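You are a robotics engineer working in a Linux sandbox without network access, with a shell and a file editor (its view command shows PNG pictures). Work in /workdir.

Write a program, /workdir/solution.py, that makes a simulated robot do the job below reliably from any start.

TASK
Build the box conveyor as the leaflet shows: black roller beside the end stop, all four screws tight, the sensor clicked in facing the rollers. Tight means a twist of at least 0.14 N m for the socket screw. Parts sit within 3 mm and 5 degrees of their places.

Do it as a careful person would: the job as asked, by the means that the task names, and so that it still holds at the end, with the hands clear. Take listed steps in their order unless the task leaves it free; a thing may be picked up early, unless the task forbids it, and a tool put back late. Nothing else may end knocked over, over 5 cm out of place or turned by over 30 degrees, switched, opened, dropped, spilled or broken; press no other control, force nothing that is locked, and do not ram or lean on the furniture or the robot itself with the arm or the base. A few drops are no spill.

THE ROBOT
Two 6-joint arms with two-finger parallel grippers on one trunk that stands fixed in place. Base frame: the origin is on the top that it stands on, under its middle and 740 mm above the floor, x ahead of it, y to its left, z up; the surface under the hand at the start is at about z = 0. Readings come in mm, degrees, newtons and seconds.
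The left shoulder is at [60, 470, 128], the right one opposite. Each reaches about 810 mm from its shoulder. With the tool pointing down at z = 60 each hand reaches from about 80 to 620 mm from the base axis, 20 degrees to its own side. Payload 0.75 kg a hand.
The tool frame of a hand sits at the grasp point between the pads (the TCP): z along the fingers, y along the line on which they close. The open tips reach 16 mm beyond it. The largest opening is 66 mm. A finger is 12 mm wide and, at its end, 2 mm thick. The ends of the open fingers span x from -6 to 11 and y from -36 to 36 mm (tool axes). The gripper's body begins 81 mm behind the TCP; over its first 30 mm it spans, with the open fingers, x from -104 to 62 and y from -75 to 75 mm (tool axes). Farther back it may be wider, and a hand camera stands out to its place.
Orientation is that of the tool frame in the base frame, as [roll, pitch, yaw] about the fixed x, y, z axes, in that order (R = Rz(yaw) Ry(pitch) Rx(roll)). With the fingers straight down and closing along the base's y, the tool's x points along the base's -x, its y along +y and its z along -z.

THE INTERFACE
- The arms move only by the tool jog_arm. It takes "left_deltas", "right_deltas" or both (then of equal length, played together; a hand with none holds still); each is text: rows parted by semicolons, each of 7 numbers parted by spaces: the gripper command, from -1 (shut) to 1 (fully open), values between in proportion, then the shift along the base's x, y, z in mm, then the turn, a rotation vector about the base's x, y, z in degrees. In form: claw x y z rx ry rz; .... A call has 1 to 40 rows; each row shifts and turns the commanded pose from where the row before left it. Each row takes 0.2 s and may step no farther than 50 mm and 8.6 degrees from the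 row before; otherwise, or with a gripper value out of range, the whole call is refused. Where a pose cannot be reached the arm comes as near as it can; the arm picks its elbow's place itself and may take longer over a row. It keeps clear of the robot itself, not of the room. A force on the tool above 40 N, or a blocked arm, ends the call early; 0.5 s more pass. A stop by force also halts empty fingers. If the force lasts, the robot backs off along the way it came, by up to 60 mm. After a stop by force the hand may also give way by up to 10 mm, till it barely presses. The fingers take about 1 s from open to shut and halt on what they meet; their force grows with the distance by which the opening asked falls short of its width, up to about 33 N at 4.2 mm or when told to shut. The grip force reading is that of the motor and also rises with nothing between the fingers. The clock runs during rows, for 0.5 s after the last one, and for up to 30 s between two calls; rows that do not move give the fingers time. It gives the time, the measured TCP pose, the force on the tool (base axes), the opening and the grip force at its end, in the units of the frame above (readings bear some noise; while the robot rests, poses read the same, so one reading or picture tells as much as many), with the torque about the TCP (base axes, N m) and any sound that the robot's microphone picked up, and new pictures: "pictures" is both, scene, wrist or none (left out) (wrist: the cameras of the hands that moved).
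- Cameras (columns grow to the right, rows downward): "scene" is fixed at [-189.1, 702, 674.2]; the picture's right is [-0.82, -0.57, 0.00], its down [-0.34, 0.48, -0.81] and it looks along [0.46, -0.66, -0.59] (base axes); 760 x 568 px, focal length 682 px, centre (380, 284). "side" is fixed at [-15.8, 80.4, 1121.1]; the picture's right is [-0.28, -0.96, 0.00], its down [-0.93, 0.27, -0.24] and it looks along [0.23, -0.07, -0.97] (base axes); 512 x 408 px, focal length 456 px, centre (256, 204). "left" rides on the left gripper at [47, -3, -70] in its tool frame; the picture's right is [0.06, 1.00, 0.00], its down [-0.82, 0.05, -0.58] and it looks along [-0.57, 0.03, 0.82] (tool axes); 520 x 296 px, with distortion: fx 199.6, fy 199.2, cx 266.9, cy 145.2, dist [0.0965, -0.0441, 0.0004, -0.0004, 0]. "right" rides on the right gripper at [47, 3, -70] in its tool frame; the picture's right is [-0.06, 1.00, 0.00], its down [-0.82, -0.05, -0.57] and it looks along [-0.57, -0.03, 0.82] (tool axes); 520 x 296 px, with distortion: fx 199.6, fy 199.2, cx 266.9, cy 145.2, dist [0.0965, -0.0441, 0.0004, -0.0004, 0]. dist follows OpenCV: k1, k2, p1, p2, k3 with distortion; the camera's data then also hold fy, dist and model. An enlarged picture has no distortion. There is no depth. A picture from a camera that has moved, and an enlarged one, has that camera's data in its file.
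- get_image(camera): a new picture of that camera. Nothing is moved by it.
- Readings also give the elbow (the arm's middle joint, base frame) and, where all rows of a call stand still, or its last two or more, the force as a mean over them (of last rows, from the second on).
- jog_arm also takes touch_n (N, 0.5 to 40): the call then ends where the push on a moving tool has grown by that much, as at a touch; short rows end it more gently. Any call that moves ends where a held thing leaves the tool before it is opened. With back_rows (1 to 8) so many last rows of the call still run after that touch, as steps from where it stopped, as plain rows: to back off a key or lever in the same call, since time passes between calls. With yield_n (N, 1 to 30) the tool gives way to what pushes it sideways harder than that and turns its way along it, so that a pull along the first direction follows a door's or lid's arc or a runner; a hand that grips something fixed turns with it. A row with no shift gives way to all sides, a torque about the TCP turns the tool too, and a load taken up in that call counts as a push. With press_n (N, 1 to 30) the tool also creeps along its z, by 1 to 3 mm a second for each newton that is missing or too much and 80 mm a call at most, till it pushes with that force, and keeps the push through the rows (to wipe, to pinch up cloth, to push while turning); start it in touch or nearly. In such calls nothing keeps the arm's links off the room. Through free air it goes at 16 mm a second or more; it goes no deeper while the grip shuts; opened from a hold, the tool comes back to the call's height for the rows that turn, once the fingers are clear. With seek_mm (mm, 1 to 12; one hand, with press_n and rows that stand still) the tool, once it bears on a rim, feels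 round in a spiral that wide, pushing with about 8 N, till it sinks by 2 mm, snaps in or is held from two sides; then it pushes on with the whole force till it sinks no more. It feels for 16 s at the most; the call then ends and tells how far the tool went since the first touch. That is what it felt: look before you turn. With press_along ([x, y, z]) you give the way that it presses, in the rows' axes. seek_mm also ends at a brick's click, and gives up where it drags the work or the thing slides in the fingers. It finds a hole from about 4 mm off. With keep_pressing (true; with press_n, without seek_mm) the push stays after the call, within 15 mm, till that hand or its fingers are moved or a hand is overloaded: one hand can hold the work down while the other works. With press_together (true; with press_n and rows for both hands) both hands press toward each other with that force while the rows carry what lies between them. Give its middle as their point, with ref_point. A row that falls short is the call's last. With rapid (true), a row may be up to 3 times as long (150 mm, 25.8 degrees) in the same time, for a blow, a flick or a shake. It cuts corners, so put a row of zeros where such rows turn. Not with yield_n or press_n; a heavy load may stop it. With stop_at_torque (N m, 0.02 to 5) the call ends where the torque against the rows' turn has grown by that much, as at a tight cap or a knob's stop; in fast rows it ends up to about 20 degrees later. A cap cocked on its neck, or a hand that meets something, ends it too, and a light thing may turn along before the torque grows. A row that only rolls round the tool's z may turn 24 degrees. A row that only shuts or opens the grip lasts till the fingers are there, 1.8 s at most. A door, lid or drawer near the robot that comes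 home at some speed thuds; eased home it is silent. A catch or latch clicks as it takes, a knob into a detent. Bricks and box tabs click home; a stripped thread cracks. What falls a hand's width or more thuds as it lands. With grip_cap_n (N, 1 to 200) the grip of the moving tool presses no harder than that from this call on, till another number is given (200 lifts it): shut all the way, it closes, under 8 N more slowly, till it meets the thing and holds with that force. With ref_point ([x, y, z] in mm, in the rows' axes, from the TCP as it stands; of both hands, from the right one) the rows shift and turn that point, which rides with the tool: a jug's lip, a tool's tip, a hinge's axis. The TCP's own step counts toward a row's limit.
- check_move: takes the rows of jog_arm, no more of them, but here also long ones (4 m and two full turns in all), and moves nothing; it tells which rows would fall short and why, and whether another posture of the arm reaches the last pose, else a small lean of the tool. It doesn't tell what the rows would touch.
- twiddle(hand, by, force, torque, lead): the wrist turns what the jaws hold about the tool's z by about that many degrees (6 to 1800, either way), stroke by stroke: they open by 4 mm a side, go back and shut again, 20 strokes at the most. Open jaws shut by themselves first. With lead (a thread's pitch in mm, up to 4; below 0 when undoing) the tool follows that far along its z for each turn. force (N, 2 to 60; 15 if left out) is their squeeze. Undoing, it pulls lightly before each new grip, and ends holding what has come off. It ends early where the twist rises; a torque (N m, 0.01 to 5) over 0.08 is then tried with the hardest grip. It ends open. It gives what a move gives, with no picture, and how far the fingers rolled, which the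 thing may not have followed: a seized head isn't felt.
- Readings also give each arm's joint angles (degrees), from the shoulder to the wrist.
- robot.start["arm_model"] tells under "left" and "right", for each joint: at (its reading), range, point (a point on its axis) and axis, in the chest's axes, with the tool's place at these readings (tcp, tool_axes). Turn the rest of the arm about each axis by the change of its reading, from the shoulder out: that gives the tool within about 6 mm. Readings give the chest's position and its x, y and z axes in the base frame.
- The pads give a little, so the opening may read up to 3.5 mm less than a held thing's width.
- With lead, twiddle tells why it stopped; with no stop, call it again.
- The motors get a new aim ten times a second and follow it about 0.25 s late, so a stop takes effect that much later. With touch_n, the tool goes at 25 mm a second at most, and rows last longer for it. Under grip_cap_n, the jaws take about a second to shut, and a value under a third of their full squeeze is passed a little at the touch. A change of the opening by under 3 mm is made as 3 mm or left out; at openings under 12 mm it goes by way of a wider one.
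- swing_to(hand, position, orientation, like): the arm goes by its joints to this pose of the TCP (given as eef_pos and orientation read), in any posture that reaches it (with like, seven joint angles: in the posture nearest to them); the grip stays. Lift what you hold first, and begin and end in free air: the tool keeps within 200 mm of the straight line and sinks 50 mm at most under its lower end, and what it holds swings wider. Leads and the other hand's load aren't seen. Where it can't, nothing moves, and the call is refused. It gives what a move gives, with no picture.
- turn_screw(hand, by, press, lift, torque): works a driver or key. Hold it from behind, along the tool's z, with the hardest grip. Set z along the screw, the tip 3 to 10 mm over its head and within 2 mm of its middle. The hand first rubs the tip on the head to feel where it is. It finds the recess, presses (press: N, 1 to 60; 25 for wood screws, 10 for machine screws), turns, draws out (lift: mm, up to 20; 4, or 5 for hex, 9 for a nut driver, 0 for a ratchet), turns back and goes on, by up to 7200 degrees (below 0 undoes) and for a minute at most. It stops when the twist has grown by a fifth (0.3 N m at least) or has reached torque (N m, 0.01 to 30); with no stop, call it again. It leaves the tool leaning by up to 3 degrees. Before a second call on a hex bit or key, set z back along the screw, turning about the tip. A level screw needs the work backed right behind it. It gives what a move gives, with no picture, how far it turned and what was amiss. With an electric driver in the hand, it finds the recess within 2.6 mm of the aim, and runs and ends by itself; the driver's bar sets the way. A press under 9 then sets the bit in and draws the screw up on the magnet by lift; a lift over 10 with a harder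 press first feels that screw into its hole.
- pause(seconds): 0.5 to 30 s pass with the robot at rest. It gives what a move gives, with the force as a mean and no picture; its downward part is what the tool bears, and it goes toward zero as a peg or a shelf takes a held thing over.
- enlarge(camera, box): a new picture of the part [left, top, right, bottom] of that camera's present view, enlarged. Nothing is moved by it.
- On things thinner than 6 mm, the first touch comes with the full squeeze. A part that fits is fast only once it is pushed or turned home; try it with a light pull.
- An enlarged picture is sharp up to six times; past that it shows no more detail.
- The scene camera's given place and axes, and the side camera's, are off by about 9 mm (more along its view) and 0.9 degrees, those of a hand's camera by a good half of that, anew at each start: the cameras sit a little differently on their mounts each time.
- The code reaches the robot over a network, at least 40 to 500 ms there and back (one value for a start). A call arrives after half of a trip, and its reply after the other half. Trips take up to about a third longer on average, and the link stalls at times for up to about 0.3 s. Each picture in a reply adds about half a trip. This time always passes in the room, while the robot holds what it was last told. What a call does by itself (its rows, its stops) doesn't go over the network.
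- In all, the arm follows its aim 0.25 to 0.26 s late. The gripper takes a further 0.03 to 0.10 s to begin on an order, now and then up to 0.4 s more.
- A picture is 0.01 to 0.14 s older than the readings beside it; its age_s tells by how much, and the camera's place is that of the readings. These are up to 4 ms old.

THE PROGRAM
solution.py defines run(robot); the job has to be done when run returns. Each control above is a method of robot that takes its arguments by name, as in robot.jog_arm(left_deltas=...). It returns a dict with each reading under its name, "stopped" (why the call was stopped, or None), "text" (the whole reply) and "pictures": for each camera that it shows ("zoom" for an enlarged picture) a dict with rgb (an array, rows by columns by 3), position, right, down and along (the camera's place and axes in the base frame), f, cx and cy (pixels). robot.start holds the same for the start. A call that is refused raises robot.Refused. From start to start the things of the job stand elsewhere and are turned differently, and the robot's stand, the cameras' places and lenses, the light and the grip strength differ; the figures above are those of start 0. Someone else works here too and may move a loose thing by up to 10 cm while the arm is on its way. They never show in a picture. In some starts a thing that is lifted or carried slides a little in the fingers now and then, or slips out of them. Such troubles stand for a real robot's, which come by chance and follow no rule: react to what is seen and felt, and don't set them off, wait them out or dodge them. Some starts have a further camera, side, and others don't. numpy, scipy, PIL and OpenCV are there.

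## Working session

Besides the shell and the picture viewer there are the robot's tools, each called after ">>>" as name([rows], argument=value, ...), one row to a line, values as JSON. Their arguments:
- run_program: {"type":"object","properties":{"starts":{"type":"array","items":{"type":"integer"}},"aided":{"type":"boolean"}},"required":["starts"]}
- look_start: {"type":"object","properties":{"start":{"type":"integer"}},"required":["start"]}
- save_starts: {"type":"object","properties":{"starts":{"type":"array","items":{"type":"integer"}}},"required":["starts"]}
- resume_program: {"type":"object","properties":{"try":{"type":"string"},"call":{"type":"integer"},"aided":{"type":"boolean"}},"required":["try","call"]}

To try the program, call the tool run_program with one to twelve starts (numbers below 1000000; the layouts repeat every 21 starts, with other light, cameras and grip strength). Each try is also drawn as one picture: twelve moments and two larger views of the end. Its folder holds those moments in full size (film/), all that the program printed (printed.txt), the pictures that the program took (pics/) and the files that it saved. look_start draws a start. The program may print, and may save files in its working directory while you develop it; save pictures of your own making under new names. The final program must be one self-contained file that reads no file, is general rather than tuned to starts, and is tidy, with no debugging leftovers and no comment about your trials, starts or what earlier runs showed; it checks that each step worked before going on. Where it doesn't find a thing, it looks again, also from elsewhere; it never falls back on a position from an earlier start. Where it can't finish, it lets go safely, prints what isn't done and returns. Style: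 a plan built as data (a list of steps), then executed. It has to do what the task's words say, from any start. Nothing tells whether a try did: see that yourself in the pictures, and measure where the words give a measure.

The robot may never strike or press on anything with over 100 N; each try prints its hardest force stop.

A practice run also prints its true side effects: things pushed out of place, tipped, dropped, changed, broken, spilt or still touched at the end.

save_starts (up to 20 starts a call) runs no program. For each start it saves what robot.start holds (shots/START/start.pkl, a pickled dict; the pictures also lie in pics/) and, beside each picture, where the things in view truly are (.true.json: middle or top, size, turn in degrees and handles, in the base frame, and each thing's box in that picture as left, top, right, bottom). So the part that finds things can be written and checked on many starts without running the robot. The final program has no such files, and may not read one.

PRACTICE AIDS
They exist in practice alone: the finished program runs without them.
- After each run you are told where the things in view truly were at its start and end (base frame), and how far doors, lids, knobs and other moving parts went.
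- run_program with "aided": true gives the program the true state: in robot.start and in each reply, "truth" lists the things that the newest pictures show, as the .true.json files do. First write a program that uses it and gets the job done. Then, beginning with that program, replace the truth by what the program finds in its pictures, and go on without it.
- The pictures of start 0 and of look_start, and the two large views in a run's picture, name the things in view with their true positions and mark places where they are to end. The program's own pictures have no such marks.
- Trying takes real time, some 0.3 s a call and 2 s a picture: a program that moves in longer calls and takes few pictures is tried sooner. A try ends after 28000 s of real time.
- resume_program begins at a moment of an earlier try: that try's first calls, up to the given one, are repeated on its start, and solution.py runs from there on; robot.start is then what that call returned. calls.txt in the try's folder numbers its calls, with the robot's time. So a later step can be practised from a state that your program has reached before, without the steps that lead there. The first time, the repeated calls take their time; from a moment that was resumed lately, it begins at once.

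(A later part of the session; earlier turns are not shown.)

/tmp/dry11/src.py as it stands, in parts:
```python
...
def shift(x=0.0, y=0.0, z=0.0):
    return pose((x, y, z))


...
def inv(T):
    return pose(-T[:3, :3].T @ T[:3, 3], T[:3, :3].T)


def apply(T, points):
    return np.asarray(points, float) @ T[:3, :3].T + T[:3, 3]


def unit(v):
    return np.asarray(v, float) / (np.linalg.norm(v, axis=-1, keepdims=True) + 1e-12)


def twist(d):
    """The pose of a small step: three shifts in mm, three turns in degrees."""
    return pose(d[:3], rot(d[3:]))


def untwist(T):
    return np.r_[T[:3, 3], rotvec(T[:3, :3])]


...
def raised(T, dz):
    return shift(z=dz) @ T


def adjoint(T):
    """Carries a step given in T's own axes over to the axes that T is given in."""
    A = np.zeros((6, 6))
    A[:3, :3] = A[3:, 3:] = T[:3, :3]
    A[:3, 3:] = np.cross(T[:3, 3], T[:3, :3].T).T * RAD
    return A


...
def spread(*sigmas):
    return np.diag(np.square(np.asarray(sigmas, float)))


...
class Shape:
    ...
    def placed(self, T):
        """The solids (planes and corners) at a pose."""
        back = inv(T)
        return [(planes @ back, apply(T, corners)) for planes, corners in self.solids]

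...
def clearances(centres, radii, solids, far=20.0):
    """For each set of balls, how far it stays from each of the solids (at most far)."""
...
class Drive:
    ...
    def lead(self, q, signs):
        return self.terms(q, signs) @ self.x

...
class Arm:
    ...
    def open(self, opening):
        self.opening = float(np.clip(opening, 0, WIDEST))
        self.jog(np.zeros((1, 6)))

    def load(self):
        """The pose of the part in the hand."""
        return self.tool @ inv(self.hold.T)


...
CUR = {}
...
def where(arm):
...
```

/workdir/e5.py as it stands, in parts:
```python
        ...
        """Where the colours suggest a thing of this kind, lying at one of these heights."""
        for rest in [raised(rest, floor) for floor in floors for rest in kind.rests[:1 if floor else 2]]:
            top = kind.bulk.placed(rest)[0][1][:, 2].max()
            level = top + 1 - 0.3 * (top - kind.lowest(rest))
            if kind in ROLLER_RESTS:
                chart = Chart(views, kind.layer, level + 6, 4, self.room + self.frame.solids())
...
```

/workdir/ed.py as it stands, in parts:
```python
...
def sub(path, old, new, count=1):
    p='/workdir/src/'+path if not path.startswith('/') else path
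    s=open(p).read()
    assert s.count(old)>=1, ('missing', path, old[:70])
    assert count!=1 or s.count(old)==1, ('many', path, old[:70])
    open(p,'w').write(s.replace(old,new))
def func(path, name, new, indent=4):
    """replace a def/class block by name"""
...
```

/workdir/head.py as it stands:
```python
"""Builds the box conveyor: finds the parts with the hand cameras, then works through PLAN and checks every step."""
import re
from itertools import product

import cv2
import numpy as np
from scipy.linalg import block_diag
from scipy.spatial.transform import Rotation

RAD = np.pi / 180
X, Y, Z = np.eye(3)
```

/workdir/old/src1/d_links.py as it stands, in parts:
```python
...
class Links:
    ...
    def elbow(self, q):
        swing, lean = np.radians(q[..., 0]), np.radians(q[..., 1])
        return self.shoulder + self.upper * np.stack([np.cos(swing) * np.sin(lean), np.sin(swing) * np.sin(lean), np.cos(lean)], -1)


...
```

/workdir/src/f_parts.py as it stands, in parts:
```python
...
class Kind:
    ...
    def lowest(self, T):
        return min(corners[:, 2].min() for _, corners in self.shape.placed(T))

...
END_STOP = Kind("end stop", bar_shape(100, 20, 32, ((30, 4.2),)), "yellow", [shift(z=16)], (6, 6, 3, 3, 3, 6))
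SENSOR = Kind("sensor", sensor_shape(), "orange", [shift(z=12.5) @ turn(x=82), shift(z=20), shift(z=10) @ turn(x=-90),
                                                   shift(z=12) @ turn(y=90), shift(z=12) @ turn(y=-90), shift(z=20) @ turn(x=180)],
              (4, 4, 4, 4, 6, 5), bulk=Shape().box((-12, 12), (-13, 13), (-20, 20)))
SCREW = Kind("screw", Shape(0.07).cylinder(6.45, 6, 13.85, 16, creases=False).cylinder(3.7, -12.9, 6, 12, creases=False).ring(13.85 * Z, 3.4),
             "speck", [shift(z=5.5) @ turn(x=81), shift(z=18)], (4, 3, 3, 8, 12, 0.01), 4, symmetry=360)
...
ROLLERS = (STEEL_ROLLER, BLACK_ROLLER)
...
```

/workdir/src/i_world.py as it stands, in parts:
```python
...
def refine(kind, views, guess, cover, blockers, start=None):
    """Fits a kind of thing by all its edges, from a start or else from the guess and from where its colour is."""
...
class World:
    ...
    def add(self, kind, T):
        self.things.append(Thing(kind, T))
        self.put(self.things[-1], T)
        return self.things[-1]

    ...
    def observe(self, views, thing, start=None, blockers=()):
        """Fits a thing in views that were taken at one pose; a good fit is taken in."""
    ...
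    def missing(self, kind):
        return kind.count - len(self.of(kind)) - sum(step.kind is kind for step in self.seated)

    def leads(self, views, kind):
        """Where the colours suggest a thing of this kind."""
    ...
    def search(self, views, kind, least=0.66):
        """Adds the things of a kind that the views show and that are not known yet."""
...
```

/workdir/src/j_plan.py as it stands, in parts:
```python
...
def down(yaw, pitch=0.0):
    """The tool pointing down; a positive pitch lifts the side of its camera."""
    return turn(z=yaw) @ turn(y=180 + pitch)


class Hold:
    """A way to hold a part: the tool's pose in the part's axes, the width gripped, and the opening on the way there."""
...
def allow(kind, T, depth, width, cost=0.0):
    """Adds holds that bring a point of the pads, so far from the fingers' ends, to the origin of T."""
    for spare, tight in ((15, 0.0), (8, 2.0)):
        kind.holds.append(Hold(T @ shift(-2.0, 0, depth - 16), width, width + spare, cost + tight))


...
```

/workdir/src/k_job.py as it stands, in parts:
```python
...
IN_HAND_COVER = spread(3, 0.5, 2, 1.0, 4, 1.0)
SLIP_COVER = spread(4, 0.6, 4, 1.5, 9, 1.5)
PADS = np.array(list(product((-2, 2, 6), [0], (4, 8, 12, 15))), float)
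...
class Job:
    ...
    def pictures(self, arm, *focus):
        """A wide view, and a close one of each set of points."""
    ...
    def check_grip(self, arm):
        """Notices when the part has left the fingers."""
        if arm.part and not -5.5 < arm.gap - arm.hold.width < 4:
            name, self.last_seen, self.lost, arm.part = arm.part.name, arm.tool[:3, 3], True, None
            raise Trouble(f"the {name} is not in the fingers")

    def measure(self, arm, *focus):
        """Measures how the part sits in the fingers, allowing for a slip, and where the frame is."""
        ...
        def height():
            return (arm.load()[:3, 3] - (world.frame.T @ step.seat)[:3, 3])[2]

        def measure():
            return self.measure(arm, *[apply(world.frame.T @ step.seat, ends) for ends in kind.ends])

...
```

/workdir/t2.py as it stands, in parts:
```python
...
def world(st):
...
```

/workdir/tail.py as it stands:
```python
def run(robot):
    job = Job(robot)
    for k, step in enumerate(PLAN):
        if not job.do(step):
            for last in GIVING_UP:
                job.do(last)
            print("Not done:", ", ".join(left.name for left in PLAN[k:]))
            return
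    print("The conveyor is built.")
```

```bash
cd /workdir && python3 - <<'E'
s=open('e5.py').read()
s=s.replace('''        for rest in [raised(rest, floor) for floor in floors for rest in kind.rests[:1 if floor else 2]]:
            top = kind.bulk.placed(rest)[0][1][:, 2].max()
            level = top + 1 - 0.3 * (top - kind.lowest(rest))
''','''        for floor, rest in [(floor, rest) for floor in floors for rest in kind.rests[:1 if floor else 2]]:
            level, rest = floor + 0.7 * kind.bulk.placed(rest)[0][1][:, 2].max() + 1, raised(rest, floor)
''')
s+='''
sub('i_world.py','def search(self, views, kind, least=0.66):','def search(self, views, kind, least=0.66, floors=FLOORS[:1]):')
sub('i_world.py','in self.leads(views, kind) if','in self.leads(views, kind, floors) if')
sub('i_world.py','SEATED_COVER = spread(0.7, 0.7, 0.7, 0.5, 0.5, 0.5)\\n','SEATED_COVER = spread(0.7, 0.7, 0.7, 0.5, 0.5, 0.5)\\nFLOORS = (0, 16, 55)  # the table, the top of the holder, and the top of the frame\\n')
sub('k_job.py',"""                    world.search(views, kind, 0.77 if len(views) < 6 else 0.72)
                if not world.missing(kind):
                    return
        world.search(views, kind, 0.64)
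""","""                    world.search(views, kind, 0.77 if len(views) < 6 else 0.72, FLOORS[:1 if len(views) % 4 else 3])
                if not world.missing(kind):
                    return
        world.search(views, kind, 0.64, FLOORS)
        if kind in (SENSOR, END_STOP) and world.missing(kind):
            for _, T in sorted(world.leads(views, kind, FLOORS), key=lambda lead: -lead[0])[:1]:
                world.add(kind, T)
""")
# in-hand measuring
func('k_job.py','measure',\'\'\'    def measure(self, arm, *focus):
        """Measures where the frame is and how the part sits in the fingers, allowing for a slip; tells whether it made the part out."""
        self.check_grip(arm)
        kind, to_part, taken = arm.part, adjoint(arm.hold.T @ shift(z=12)), arm.tool @ inv(arm.taken)
        views, blockers = self.pictures(arm, *focus), self.world.blockers()
        fit = kept = refine(kind, views, taken, to_part @ IN_HAND_COVER @ to_part.T, blockers, arm.load())
        if fit.share < (0.6 if kind in ROLLERS else 0.72):
            slips = [taken @ twist(to_part @ (x, 0, z, 0, pitch, 0)) for x, z, pitch in product((0, -8, 8), (0, 5, -7), (0, -15, 15))]
            fits = [refine(kind, views, T, to_part @ SLIP_COVER @ to_part.T, blockers) for T in slips]
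            pinched = [f for f in fits if f.good and clearances(apply(arm.tool, PADS)[None], 0.0, kind.shape.placed(f.T)).min() < 0]
            fit = max([kept] + pinched, key=lambda f: f.score + 0.08 * kept.count * (f is kept))
        CUR['hand'] = '%.2f/%d' % (fit.share, fit.count)
        if fit.good:
            sight = unit(fit.T[:3, 3] - views[0].T[:3, 3])
            doubt = 0.5 * (kind.length < 60) * sight @ (taken[:3, 3] - fit.T[:3, 3])  # the size of a small part says little of its distance
            arm.hold = Hold(inv(shift(*doubt * sight) @ fit.T) @ arm.tool, arm.hold.width, arm.hold.opening, 0.0)
            arm.taken = arm.taken if fit is kept else arm.hold.T
        self.world.observe(views, self.world.frame, blockers=kind.shape.placed(arm.load()))
        return fit.good
\'\'\',4)
sub('k_job.py',"""            measure()
            if height() < kind.play:
""","""            seen = measure()
            astray = np.abs(apply(arm.load(), kind.spine) - apply(world.frame.T @ step.seat @ turned, kind.spine))[:, :2].max()
            if height() < kind.play and (kind is not SCREW or (seen and astray < 3)):
""")
# planner
sub('j_plan.py',"""            allow(SENSOR, shift(z=z) @ down(yaw + 90, pitch), 6, 24)
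""","""            allow(SENSOR, shift(z=z) @ down(yaw + 90, pitch), 6, 24, 3.0 * (-50 < pitch < -10))
""")
sub('j_plan.py',"""    \\"\\"\\"How near the joints come to their limits at these poses; infinite beyond them.\\"\\"\\"""","""    \\"\\"\\"How near the joints come to their limits at these poses; infinite beyond them, except a little at the elbow.\\"\\"\\"""")
sub('j_plan.py',"""    return np.where(margin.min(-1) < 0, np.inf, 3 * (np.clip(1 - margin / 18, 0, 1) ** 2).sum(-1))""",
"""    cost = 3 * (np.clip(1 - margin / 18, 0, 1) ** 2).sum(-1) + 25 * (margin[..., 2] < 0)
    return np.where((margin + (0, 0, 7, 0, 0, 0)).min(-1) < 0, np.inf, cost)""")
sub('j_plan.py',"np.minimum(limits[0], q[[0, -1]].min(0)), limits[1])","np.minimum(limits[0], q[[0, -1]].min(0)), np.maximum(limits[1], q[[0, -1]].max(0)))")
sub('d_links.py',"(0, -135, 46), (0, -175, 46), (0, -215, 46)","(0, -135, 42), (0, -175, 41), (0, -215, 40)")
sub('i_world.py',"for x in (320, 440))","for x in (320, 440)) - 5")
'''
open('e5.py','w').write(s)
E
python3 e5.py && python3 - <<'E'
exec(open('/workdir/dev.py').read())
for pitch in (-30,-20,0,20):
    for yaw in (0,180): print(pitch,yaw,apply(shift(z=6)@down(yaw+90,pitch)@shift(-2,0,-10),(47,0,-70)).round(0), untwist(inv(down(yaw+90,pitch)))[3:].round(0))
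E
```

```text
-30 0 [ -0. -79.  53.] [ 110. -110.  -30.]
-30 180 [ 0. 79. 53.] [-110. -110.   30.]
-20 0 [ -0. -70.  66.] [ 116. -116.  -21.]
-20 180 [ 0. 70. 66.] [-116. -116.   21.]
0 0 [ -0. -45.  86.] [ 127. -127.   -0.]
0 180 [ 0. 45. 86.] [-127. -127.    0.]
20 0 [ -0. -15.  97.] [-116.  116.  -21.]
20 180 [ 0. 15. 97.] [116. 116.  21.]
```

```bash
cd /workdir && wc -l head.py tail.py src/*.py && cat mk.sh && cat body.py && cat ed.py
```

```text
    13 head.py
     9 tail.py
    84 src/a_geom.py
   122 src/b_shape.py
   214 src/c_view.py
    72 src/d_links.py
    89 src/e_belief.py
   175 src/f_parts.py
    98 src/g_eye.py
   171 src/h_arm.py
   287 src/i_world.py
   187 src/j_plan.py
   471 src/k_job.py
  1992 total
#!/bin/bash
# mk.sh [RUN START STEP [STOP [extra.py]]] : resume from the saved state before STEP;  mk.sh - - - STOP
cd /workdir
R=""; if [ -n "$1" ] && [ "$1" != "-" ]; then R=$(ls /workdir/runs/$(printf '%03d' $1)_start$2/state$(printf '%02d' $3)_*.pkl | head -1); echo $R; fi
(cat head.py; for f in src/*.py; do cat $f; echo; echo; done; cat rec.py; sed "s#RESUMEPATH#$R#; s#STOPAT#${4:-99}#" body.py; [ -n "$5" ] && cat $5) > solution.py; python3 -m py_compile solution.py
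import io, os
RESUME = 'RESUMEPATH'
STOP = STOPAT
def _ids():
    return {k: v for k, v in globals().items() if isinstance(v, Kind) or (isinstance(v, type) and v.__module__ == Kind.__module__)} | {'PLAN%d' % k: s for k, s in enumerate(PLAN)}
def save_state(job, k, name):
    ids = {id(v): n for n, v in _ids().items()}; ids[id(job.robot)] = 'robot'
    class P(pickle.Pickler):
        def persistent_id(s, o): return ids.get(id(o))
    with open(name, 'wb') as f: P(f).dump((k, job))
def load_state(name, robot):
    ids = dict(_ids(), robot=robot)
    class U(pickle.Unpickler):
        def persistent_load(s, n): return ids[n]
    return U(open(name, 'rb')).load()
CUR = {}
def spy(cls, name, after):
    f = getattr(cls, name)
    def g(self, *a, **k):
        r = f(self, *a, **k); after(self, r, *a, **k); return r
    setattr(cls, name, g)
def fmt(v, d=1): return ' '.join('%.*f' % (d, x) for x in v)
NAMES = {'black roller': 'brake roller', 'rail': 'guide rail', 'screw': 'socket screw', 'sensor': 'box sensor'}
def near(kind, T):
    c = [t['centre'] + [t['tilt']] for t in REC[0].truth if t['name'] == NAMES.get(kind.name, kind.name) and 'centre' in t]
    return min(c, key=lambda p: np.linalg.norm(p[:3] - T[:3, 3])) if c else None
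def terr(kind, T):
    p = near(kind, T)
    return fmt(T[:3, 3] - p[:3]) if p else '-'
def where(arm):
    job, step = CUR['job'], CUR['step']
    if arm.part and step.kind is arm.part:
        S = job.world.frame.T @ step.seat; L = arm.load()
        if np.linalg.norm(L[:3, 3] - S[:3, 3]) < 70:
            e = apply(inv(job.world.frame.T), apply(L, arm.part.spine[[0, -1]])); h = apply(step.seat, arm.part.spine[[0, -1]])
            d = min((e - h, e[::-1] - h), key=np.linalg.norm)
            return 'seat ' + fmt(d.mean(0)) + ' ends ' + fmt((d[1] - d[0]) / 2)
    return 'tool ' + fmt(arm.tool[:3, 3])
def seatpos():
    return fmt((CUR['job'].world.frame.T @ CUR['step'].seat)[:2, 3]) if CUR['step'].kind else ''
def instrument():
    spy(Arm, 'follow', lambda a, r, J, *x, **k: note('   move', a.side[0], where(a), 'miss', fmt(a.reading[:3, 3] - a.links.chain(J[-1])[1][:3, 3]), 'F', fmt(r[a.side + '_ft_force'], 0), r.get('heard') or ''))
    spy(Arm, 'push', lambda a, r, q, f: note('   push', f, fmt(a.reading[:3, 3]), a.sounds[-2:], near(SENSOR, a.tool)))
    spy(Arm, 'open', lambda a, r, o: note('   open', a.side[0], o, 'gap %.1f' % a.gap))
    spy(Job, 'measure', lambda j, r, a, *f: note('  measure', r, where(a), 'hold', fmt(untwist(inv(a.hold.T))), 'err', terr(a.part, a.load()), 'S', seatpos(), 'q', fmt(a.q[1:], 0), CUR['hand'], *CUR['fits'][-1:]))
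    spy(World, 'confirm', lambda w, r, v, t, *x: note('  confirm', r, t.kind.name, fmt(t.T[:3, 3]), 'err', terr(t.kind, t.T), 'fits', *CUR['fits'][-1:]))
    spy(Job, 'gauge', lambda j, r, a, k, *x: note('  gauge', float(r), 'truth', near(SCREW, j.world.frame.T @ k.seat), 'fits', *CUR['fits'][-5:]))
    spy(World, 'search', lambda w, r, v, k, *x: k in PARTS and note('  search', k.name, len(v), [fmt(t.T[:3, 3], 0) for t in w.of(k)]))
    spy(Planner, 'first_move', lambda p, m, *x, **k: m.arm and note(" plan", m.arm.side, m.thing.kind.name, fmt(m.thing.T[:3, 3]), 'cost %.0f' % m.cost, 'tilt %.0f' % np.degrees(np.arccos(-m.tool()[2, 2] * .99999)),
        'hold', fmt(untwist(inv(m.hold.T)), 0), 'open', m.hold.opening, 'spot', m.spot is not None and fmt(m.spot[:3, 3], 0)))
    f0 = refine; CUR['fits'] = []
    def refine2(kind, *a, **k):
        f = f0(kind, *a, **k); CUR['fits'] = CUR['fits'][-5:] + ['%s:%.2f/%d/%.1f' % (kind.name[:3], f.share, f.count, f.fill)]; return f
    globals()['refine'] = refine2
    globals()['print'] = lambda *a: note('!!', *a)
#EXTRA
def run(robot):
    robot = Rec(robot); REC.append(robot); instrument(); first = 0
    open('src.py', 'w').write(open(__file__).read())
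    if RESUME:
        first, job = load_state(RESUME, robot)
    else: job = Job(robot)
    CUR['job'] = job; out = []
    try:
        for k, step in enumerate(PLAN):
            if k < first: continue
            if k >= STOP: break
            CUR['step'] = step; note('STEP', k, step.name); t0 = robot.t
            if k: save_state(job, k, 'state%02d_%d.pkl' % (k, robot.n))
            ok = job.do(step); out.append('%d%s' % (robot.t - t0, '' if ok else 'FAIL'))
            if not ok: break
        else: k += 1
        save_state(job, k, 'state%02d_%d_end.pkl' % (k, robot.n))
    except Exception:
        note(traceback.format_exc()); out.append('EXC')
    import builtins; builtins.print(*out)
import re
def sub(path, old, new, count=1):
    p='/workdir/src/'+path if not path.startswith('/') else path
    s=open(p).read()
    assert s.count(old)>=1, ('missing', path, old[:70])
    assert count!=1 or s.count(old)==1, ('many', path, old[:70])
    open(p,'w').write(s.replace(old,new))
def func(path, name, new, indent=4):
    """replace a def/class block by name"""
    p='/workdir/src/'+path
    s=open(p).read(); pad=' '*indent
    m=re.search(r'^%s(def|class) %s\b.*\n((%s .*|)\n)*'%(pad,name,pad),s+'\n',re.M)
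    assert m, name
    old=m.group(0).rstrip('\n')
    import textwrap
    new=textwrap.indent(textwrap.dedent(new),pad)
    open(p,'w').write(s.replace(old,new.strip('\n')))
```

```bash
cd /workdir && cat head.py src/a_geom.py src/b_shape.py src/c_view.py
```

```text
"""Builds the box conveyor: finds the parts with the hand cameras, then works through PLAN and checks every step."""
import re
from itertools import product

import cv2
import numpy as np
from scipy.linalg import block_diag
from scipy.spatial.transform import Rotation

RAD = np.pi / 180
X, Y, Z = np.eye(3)


# ---------------------------------------------------------------- poses


def rot(vector):
    """Rotation matrix of a rotation vector in degrees."""
    return cv2.Rodrigues(np.radians(np.asarray(vector, float)))[0]


def rotvec(matrix):
    return Rotation.from_matrix(matrix).as_rotvec(degrees=True)


def pose(place=(0, 0, 0), axes=None):
    T = np.eye(4)
    T[:3, 3] = place
    if axes is not None:
        T[:3, :3] = axes
    return T


def shift(x=0.0, y=0.0, z=0.0):
    return pose((x, y, z))


def turn(x=0.0, y=0.0, z=0.0):
    return pose(axes=rot((x, y, z)))


def inv(T):
    return pose(-T[:3, :3].T @ T[:3, 3], T[:3, :3].T)


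def apply(T, points):
    return np.asarray(points, float) @ T[:3, :3].T + T[:3, 3]


def unit(v):
    return np.asarray(v, float) / (np.linalg.norm(v, axis=-1, keepdims=True) + 1e-12)


def twist(d):
    """The pose of a small step: three shifts in mm, three turns in degrees."""
    return pose(d[:3], rot(d[3:]))


def untwist(T):
    return np.r_[T[:3, 3], rotvec(T[:3, :3])]


def gap_to(T, goal):
    """Shift and turn, in base axes, that take pose T to the goal."""
    return np.r_[goal[:3, 3] - T[:3, 3], rotvec(goal[:3, :3] @ T[:3, :3].T)]


def moved(T, d):
    return pose(T[:3, 3] + d[:3], rot(d[3:]) @ T[:3, :3])


def raised(T, dz):
    return shift(z=dz) @ T


def adjoint(T):
    """Carries a step given in T's own axes over to the axes that T is given in."""
    A = np.zeros((6, 6))
    A[:3, :3] = A[3:, 3:] = T[:3, :3]
    A[:3, 3:] = np.cross(T[:3, 3], T[:3, :3].T).T * RAD
    return A


def heading(v):
    return float(np.degrees(np.arctan2(v[1], v[0])))


def wrap(angle, period=360.0):
    return (angle + period / 2) % period - period / 2


def ramp(values, low, high):
    return np.clip((values - low) / (high - low), 0, 1)


def spread(*sigmas):
    return np.diag(np.square(np.asarray(sigmas, float)))
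# ---------------------------------------------------------------- shapes


def rectangle(xs, ys):
    (x0, x1), (y0, y1) = sorted(xs), sorted(ys)
    return [(x0, y0), (x1, y0), (x1, y1), (x0, y1)]


class Shape:
    """Convex solids, the edges that they may show in a picture, and by how many mm their outline may seem to swell."""

    def __init__(self, fuzz=0.12):
        self.solids, self.rows, self.fuzz = [], [], fuzz

    def edge(self, a, b, normal_1, normal_2, crease=True, weight=1.0):
        self.rows.append(np.r_[a, b, normal_1, normal_2, float(crease), weight])

    def ring(self, centre, radius, normal=(0, 0, 1), weight=1.0, sides=16):
        """The rim of a hole in a face."""
        n = unit(normal)
        a = unit(np.cross(n, (0.6, 0.8, 0.0) if abs(n[2]) > 0.5 else (0, 0, 1)))
        angles = np.arange(sides + 1) * 2 * np.pi / sides
        rim = centre + radius * 1.013 * (np.outer(np.cos(angles), a) + np.outer(np.sin(angles), np.cross(n, a)))
        for p, q in zip(rim, rim[1:]):
            self.edge(p, q, n, n, weight=weight)
        return self

    def prism(self, outline, low, high, T=np.eye(4), weight=1.0, creases=True, upper=None):
        """A convex outline (anticlockwise) drawn out along z; it may taper to an upper outline."""
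        foot, top = (apply(T, np.c_[o, np.full(len(o), z)]) for o, z in ((outline, low), (outline if upper is None else upper, high)))
        normals, up = unit(np.cross(np.roll(foot, -1, 0) - foot, top - foot)), T[:3, 2]
        planes = np.vstack([np.c_[normals, -(normals * foot).sum(1)], np.r_[up, -up @ top[0]], np.r_[-up, up @ foot[0]]])
        self.solids.append((planes, np.vstack([foot, top])))
        for i in range(len(foot) if weight else 0):
            j = (i + 1) % len(foot)
            self.edge(foot[i], top[i], normals[i - 1], normals[i], creases and normals[i - 1] @ normals[i] < 0.5, weight)
            self.edge(top[i], top[j], up, normals[i], creases, weight)
            self.edge(foot[i], foot[j], -up, normals[i], creases, weight)
        return self

    def box(self, xs, ys, zs, corner=0.0, **how):
        (x0, x1), (y0, y1), c = sorted(xs), sorted(ys), corner
        outline = rectangle(xs, ys)
        if c:
            centres = [(x0 + c, y0 + c), (x1 - c, y0 + c), (x1 - c, y1 - c), (x0 + c, y1 - c)]
            outline = [(x + c * np.cos(a), y + c * np.sin(a)) for k, (x, y) in enumerate(centres)
                       for a in np.radians(180 + 90 * k + np.array([0, 30, 60, 90]))]
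        return self.prism(outline, *zs, **how)

    def cylinder(self, radius, low, high, sides=24, **how):
        angles = np.arange(sides) * 2 * np.pi / sides
        radius = radius * 2 / (1 + np.cos(np.pi / sides))
        return self.prism(radius * np.c_[np.cos(angles), np.sin(angles)], low, high, **how)

    def join(self, other, T, edges=True):
        """Takes in another shape at a pose."""
        self.solids += other.placed(T)
        for row in other.rows if edges else ():
            self.rows.append(np.r_[apply(T, row[:6].reshape(2, 3)).ravel(), (row[6:12].reshape(2, 3) @ T[:3, :3].T).ravel(), row[12:]])
        return self

    def placed(self, T):
        """The solids (planes and corners) at a pose."""
        back = inv(T)
        return [(planes @ back, apply(T, corners)) for planes, corners in self.solids]

    def outline(self, view, T, spacing):
        """Points on the edges that face the camera: places, directions, weights, outward normals."""
        rows = np.array(self.rows)
        eye = apply(inv(T), view.T[:3, 3])
        sight = unit(eye - (rows[:, 0:3] + rows[:, 3:6]) / 2)
        first, second = (sight * rows[:, 6:9]).sum(1), (sight * rows[:, 9:12]).sum(1)
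        rim = (first > 0) != (second > 0)
        rows[:, 13] *= np.where(rim, 1.0, rows[:, 12] * ramp(np.minimum(first, second), 0.03, 0.2))
        rows, rim = rows[rows[:, 13] > 0], rim[rows[:, 13] > 0]
        a, b = rows[:, 0:3], rows[:, 3:6]
        length = np.linalg.norm(b - a, axis=1)
        along = unit(b - a)
        nearest = a + along * np.clip(((eye - a) * along).sum(1), 0, length)[:, None]
        pixels = length * view.f / np.maximum(np.linalg.norm(nearest - eye, axis=1), 30)
        counts = np.clip(np.ceil(pixels / spacing), 1, 200).astype(int)
        index = np.repeat(np.arange(len(rows)), counts)
        part = (np.arange(len(index)) - np.repeat(np.cumsum(counts) - counts, counts) + 0.5) / counts[index]
        points = a[index] + (b - a)[index] * part[:, None]
        steps = ((b - a) / counts[:, None])[index]
        outward = (rows[:, 6:9] + rows[:, 9:12]) * rim[:, None]
        return points, steps, rows[index, 13], outward[index]


def hidden(eye, points, solids, slack=1.0):
    """Which of the points lie behind one of the solids, seen from the eye."""
    rays = points - eye
    length = np.linalg.norm(rays, axis=1)
    result = np.zeros(len(points), bool)
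    for planes, corners in solids:
        middle = corners.mean(0)
        radius = np.linalg.norm(corners - middle, axis=1).max()
        towards = middle - eye
        reach = rays @ towards / length
        near = np.flatnonzero(~result & (towards @ towards - reach ** 2 < radius ** 2) & (reach - radius < length))
        if not len(near):
            continue
        start = planes[:, :3] @ eye + planes[:, 3] + 0.12
        rate = rays[near] @ planes[:, :3].T
        cross = -start / np.where(np.abs(rate) < 1e-9, 1e-9, rate)
        enter = np.where(rate < 0, cross, 0.0).max(1)
        leave = np.where(rate >= 0, cross, 1.0).min(1)
        result[near] = (enter < leave) & (enter < 1 - slack / length[near])
    return result


def clearances(centres, radii, solids, far=20.0):
    """For each set of balls, how far it stays from each of the solids (at most far)."""
    result = np.full((len(centres), len(solids)), far)
    radii = np.broadcast_to(radii, centres.shape[:2])
    low, high = (centres - radii[..., None] - far).min(1), (centres + radii[..., None] + far).max(1)
    for k, (planes, corners) in enumerate(solids):
        near = ((high > corners.min(0)) & (low < corners.max(0))).all(1)
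        if near.any():
            distance = (centres[near] @ planes[:, :3].T + planes[:, 3]).max(2) - radii[near]
            result[near, k] = np.minimum(distance.min(1), far)
    return result
# ---------------------------------------------------------------- pictures


def disc(radius):
    return cv2.getStructuringElement(cv2.MORPH_ELLIPSE, (2 * int(radius) + 1,) * 2)


def camera_pose(picture):
    axes = np.c_[picture["right"], picture["down"], picture["along"]]
    return pose(picture["position"], Rotation.from_matrix(axes).as_matrix())


def shrunk(picture, f):
    """The picture with a focal length of at most f pixels."""
    k = min(f / picture["f"], 1.0)
    rgb = cv2.resize(picture["rgb"], None, fx=k, fy=k, interpolation=cv2.INTER_AREA)
    return dict(picture, rgb=rgb, **{name: k * picture[name] for name in ("f", "cx", "cy")})


class View:
    """A picture without distortion, and the pose of its camera."""

    def __init__(self, picture, T=None, gains=1.0):
        self.rgb = (picture["rgb"] * gains).astype(np.float32)
        self.f = float(picture["f"])
        self.centre = np.array([picture["cx"], picture["cy"]], float) - 0.5
        self.size = np.array(self.rgb.shape[1::-1])
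        self.T = camera_pose(picture) if T is None else T
        self.blind = np.zeros(self.rgb.shape[:2], bool)
        self.layers = {}

    def project(self, points):
        p = apply(inv(self.T), points)
        return self.centre + self.f * p[..., :2] / np.maximum(p[..., 2:], 1.0)

    def rays(self, pixels):
        flat = (np.asarray(pixels, float) - self.centre) / self.f
        return np.concatenate([flat, np.ones(flat.shape[:-1] + (1,))], -1) @ self.T[:3, :3].T

    def on_level(self, pixels, z):
        rays = self.rays(pixels)
        return self.T[:3, 3] + rays * ((z - self.T[2, 3]) / np.minimum(rays[..., 2:], -1e-3))

    def shows(self, pixels, margin=0, covered=False):
        inside = ((pixels >= margin) & (pixels <= self.size - 1 - margin)).all(-1)
        column, row = np.moveaxis(np.clip(np.round(pixels), 0, self.size - 1).astype(int), -1, 0)
        return inside & ~(self.blind | covered)[row, column]

    def silhouette(self, solids, grow=0):
        mask = np.zeros(self.blind.shape, np.uint8)
        back = inv(self.T)
        for _, corners in solids:
            depth = apply(back, corners)[:, 2]
            ahead, behind = corners[depth > 8], corners[depth <= 8]
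            part = (depth[depth > 8, None] - 8) / (depth[depth > 8, None] - depth[depth <= 8])
            cut = ahead[:, None] + part[..., None] * (behind - ahead[:, None])
            if len(ahead):
                pixels = np.round(self.project(np.vstack([ahead, cut.reshape(-1, 3)])) * 4).astype(np.int32)
                cv2.fillConvexPoly(mask, cv2.convexHull(pixels), 1, shift=2)
        return cv2.dilate(mask, disc(grow)) > 0

    def layer(self, name):
        if name not in self.layers:
            self.layers[name] = LAYERS[name](self).astype(np.float32)
        return self.layers[name]

    def sample(self, name, pixels):
        p = pixels.astype(np.float32)
        return cv2.remap(self.layer(name), p[..., 0], p[..., 1], cv2.INTER_LINEAR, borderMode=cv2.BORDER_REPLICATE)


def plain_layer(view):
    """Brightness and two colour differences, scaled so that a clear edge is a step of about one."""
    r, g, b = np.moveaxis(np.sqrt(cv2.GaussianBlur(view.rgb, (0, 0), 0.6) + 8), -1, 0)
    return np.dstack([(r + g + b) / 3, 1.2 * (r - g), 0.9 * (b - (r + g) / 2)]) / 1.5


def dark_layer(view):
    return -np.sqrt(np.minimum(cv2.GaussianBlur(view.rgb.mean(2), (0, 0), 0.7), 100) + 4) / 1.1


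def hues_layer(view):
    return cv2.cvtColor(cv2.GaussianBlur(view.rgb, (0, 0), 0.8) + 6, cv2.COLOR_RGB2HSV)


def tint(hue, width, paleness):
    """A layer that is 1 where the picture has this hue."""
    def layer(view):
        h, s, _ = np.moveaxis(view.layer("hues"), -1, 0)
        return ramp(np.abs(wrap(h - hue)), 1.3 * width, 0.7 * width) * ramp(s, 0.7 * paleness, 1.3 * paleness)
    return layer


def grey_layer(view):
    _, s, v = np.moveaxis(view.layer("hues"), -1, 0)
    return ramp(s, 0.3, 0.16) * (1 - view.layer("table")) * ramp(v, 45, 65)


def black_layer(view):
    v = view.layer("hues")[..., 2]
    return np.maximum(ramp(v, 45, 30), ramp(v, 100, 75) * (1 - view.layer("table")) * (1 - view.layer("wood")) * (1 - view.layer("blue")))


def closed(values, radius):
    return cv2.morphologyEx(values, cv2.MORPH_CLOSE, np.ones((2 * int(radius) + 1,) * 2, np.uint8))


def speck_layer(view):
    """What is nearly black, a glint on that, or a small gap in wood."""
    v, dull = view.layer("hues")[..., 2], 1 - view.layer("table")
    wood, black = view.layer("wood") * ramp(v, 60, 90), ramp(v, 68, 34)
    gaps = np.maximum(closed(wood, view.f / 20) - wood, closed(black, view.f / 60))
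    return np.maximum(black, gaps * dull * ramp(v, 190, 150))


LAYERS = {"plain": plain_layer, "dark": dark_layer, "hues": hues_layer, "grey": grey_layer, "black": black_layer, "speck": speck_layer,
          "table": tint(145, 45, 0.11), "blue": tint(220, 25, 0.3), "yellow": tint(47, 9, 0.5), "wood": tint(30, 14, 0.3),
          "orange": tint(20, 9, 0.5)}
TABLE_COLOUR = np.array([89.0, 115.0, 99.0])


def white_balance(pictures):
    """Gains that give the table top its proper green."""
    rgb = np.vstack([cv2.blur(p["rgb"], (3, 3)).reshape(-1, 3) for p in pictures]).astype(float)
    r, g, b = rgb.T
    green = (g > 1.12 * r + 3) & (g > 0.98 * b) & (g > 35)
    return TABLE_COLOUR / np.median(rgb[green], 0) if green.sum() > 500 else np.ones(3)


class Marks:
    """The steps in a picture that lie across the edges of a shape, near where these are expected."""

    def __init__(self, view, shape, T, reach, blockers, layer, spacing=4.0):
        self.view = view
        points, steps, weights, outward = shape.outline(view, T, spacing)
        world = apply(T, points)
        pixels = view.project(world)
        keep = view.shows(pixels, 3) & (apply(inv(view.T), world)[:, 2] > 15)
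        keep[keep] = ~hidden(view.T[:3, 3], world[keep], shape.placed(T) + list(blockers))
        self.points, world, pixels = points[keep], world[keep], pixels[keep]
        along = view.project(world + steps[keep] @ T[:3, :3].T) - pixels
        self.weights = weights[keep] * np.minimum(np.linalg.norm(along, axis=1) / spacing, 1.0)
        along = unit(along)
        self.normals = np.c_[along[:, 1], -along[:, 0]]
        side = ((view.project(world + 0.1 * outward[keep] @ T[:3, :3].T) - pixels) * self.normals).sum(1)
        self.normals[side < 0] *= -1
        self.pixels, self.rim = pixels, np.abs(side) > 1e-9
        self.offsets = self.strengths = np.zeros((len(pixels), 1))
        if len(pixels):
            self.search(along, reach, layer)

    def search(self, along, reach, layer):
        steps = np.arange(-reach - 2, reach + 3)
        line = self.pixels[:, None] + steps[:, None] * self.normals[:, None]
        values = sum(self.view.sample(layer, line + k * along[:, None]) for k in (-1.3, 0, 1.3)) / 3
        slope = values[:, :-2] - values[:, 2:]
        if slope.ndim == 3:
            slope = np.linalg.norm(slope, axis=2)
        else:
            slope = np.where(self.rim[:, None], np.maximum(slope, 0), np.abs(slope))
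        left, middle, right = slope[:, :-2], slope[:, 1:-1], slope[:, 2:]
        peak = (middle > left) & (middle >= right) & self.view.shows(line[:, 2:-2], 1)
        offsets = steps[2:-2] + 0.5 * (left - right) / np.minimum(left - 2 * middle + right, -1e-6) * peak
        strengths = peak * middle ** 2 / (middle ** 2 + 0.4 ** 2)
        best = np.argsort(-strengths, axis=1)[:, :5]
        self.offsets, self.strengths = np.take_along_axis(offsets, best, 1), np.take_along_axis(strengths, best, 1)

    def misses(self, T):
        """How far each step lies from its edge, and how that edge moves with the pose and with a swelling of the outline."""
        C = inv(self.view.T) @ T
        p = apply(C, self.points)
        z = np.maximum(p[:, 2:], 1.0)
        pixels = self.view.centre + self.view.f * p[:, :2] / z
        pull = (np.c_[self.normals, -(self.normals * p[:, :2]).sum(1) / z[:, 0]] * self.view.f / z) @ C[:3, :3]
        now = ((pixels - self.pixels) * self.normals).sum(1)
        swell = self.rim * self.view.f / z[:, 0]
        return self.offsets - now[:, None], np.c_[pull, np.cross(self.points, pull) * RAD, swell, swell * np.clip(self.points[:, 0] / 50, -1, 1)]


class Fit:
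    """The pose of a shape that agrees best with the edges in some pictures and with a guess."""

    def __init__(self, shape, views, guess, cover, blockers=(), layer="plain", widths=(6, 3, 1.5, 0.9), start=None):
        self.T, self.support, self.count = guess if start is None else start, 0.0, 0.0
        prior = np.linalg.inv(cover)
        self.information = np.zeros((6, 6))
        for width in widths:
            marks = [Marks(v, shape, self.T, int(3 * width + 2), blockers, layer) for v in views]
            self.marks = [m for m in marks if len(m.points)]
            for _ in range(6):
                self.information, pull, self.support, self.count = self.equations(width, shape.fuzz * max(width, 1))
                step = np.linalg.solve(self.information + prior, pull - prior @ untwist(inv(guess) @ self.T))
                self.T = self.T @ twist(step)
                if np.abs(step).max() < 0.01:
                    break
        self.surprise = untwist(inv(guess) @ self.T) @ prior @ untwist(inv(guess) @ self.T)
        self.share, self.score = self.support / max(self.count, 1e-6), self.support - 0.55 * self.count

    def equations(self, width, fuzz):
        information, pull, support, count = np.zeros((6, 6)), np.zeros(6), 0.0, 0.0
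        for marks in self.marks:
            miss, J = marks.misses(self.T)
            belief = marks.strengths * np.exp(-0.5 * (miss / width) ** 2)
            total = belief.sum(1)
            weight = marks.weights * total / (total + 0.12)
            mean = (belief * miss).sum(1) / (total + 1e-9)
            trust = weight / (0.8 + 0.6 * width ** 2)
            A, b = J.T @ (J * trust[:, None]), J.T @ (trust * mean)
            swelling = A[:6, 6:] @ np.linalg.inv(A[6:, 6:] + np.eye(2) / fuzz ** 2)
            information += A[:6, :6] - swelling @ A[6:, :6]
            pull += b[:6] - swelling @ b[6:]
            support += weight.sum()
            count += marks.weights.sum()
        return information, pull, support, count
```

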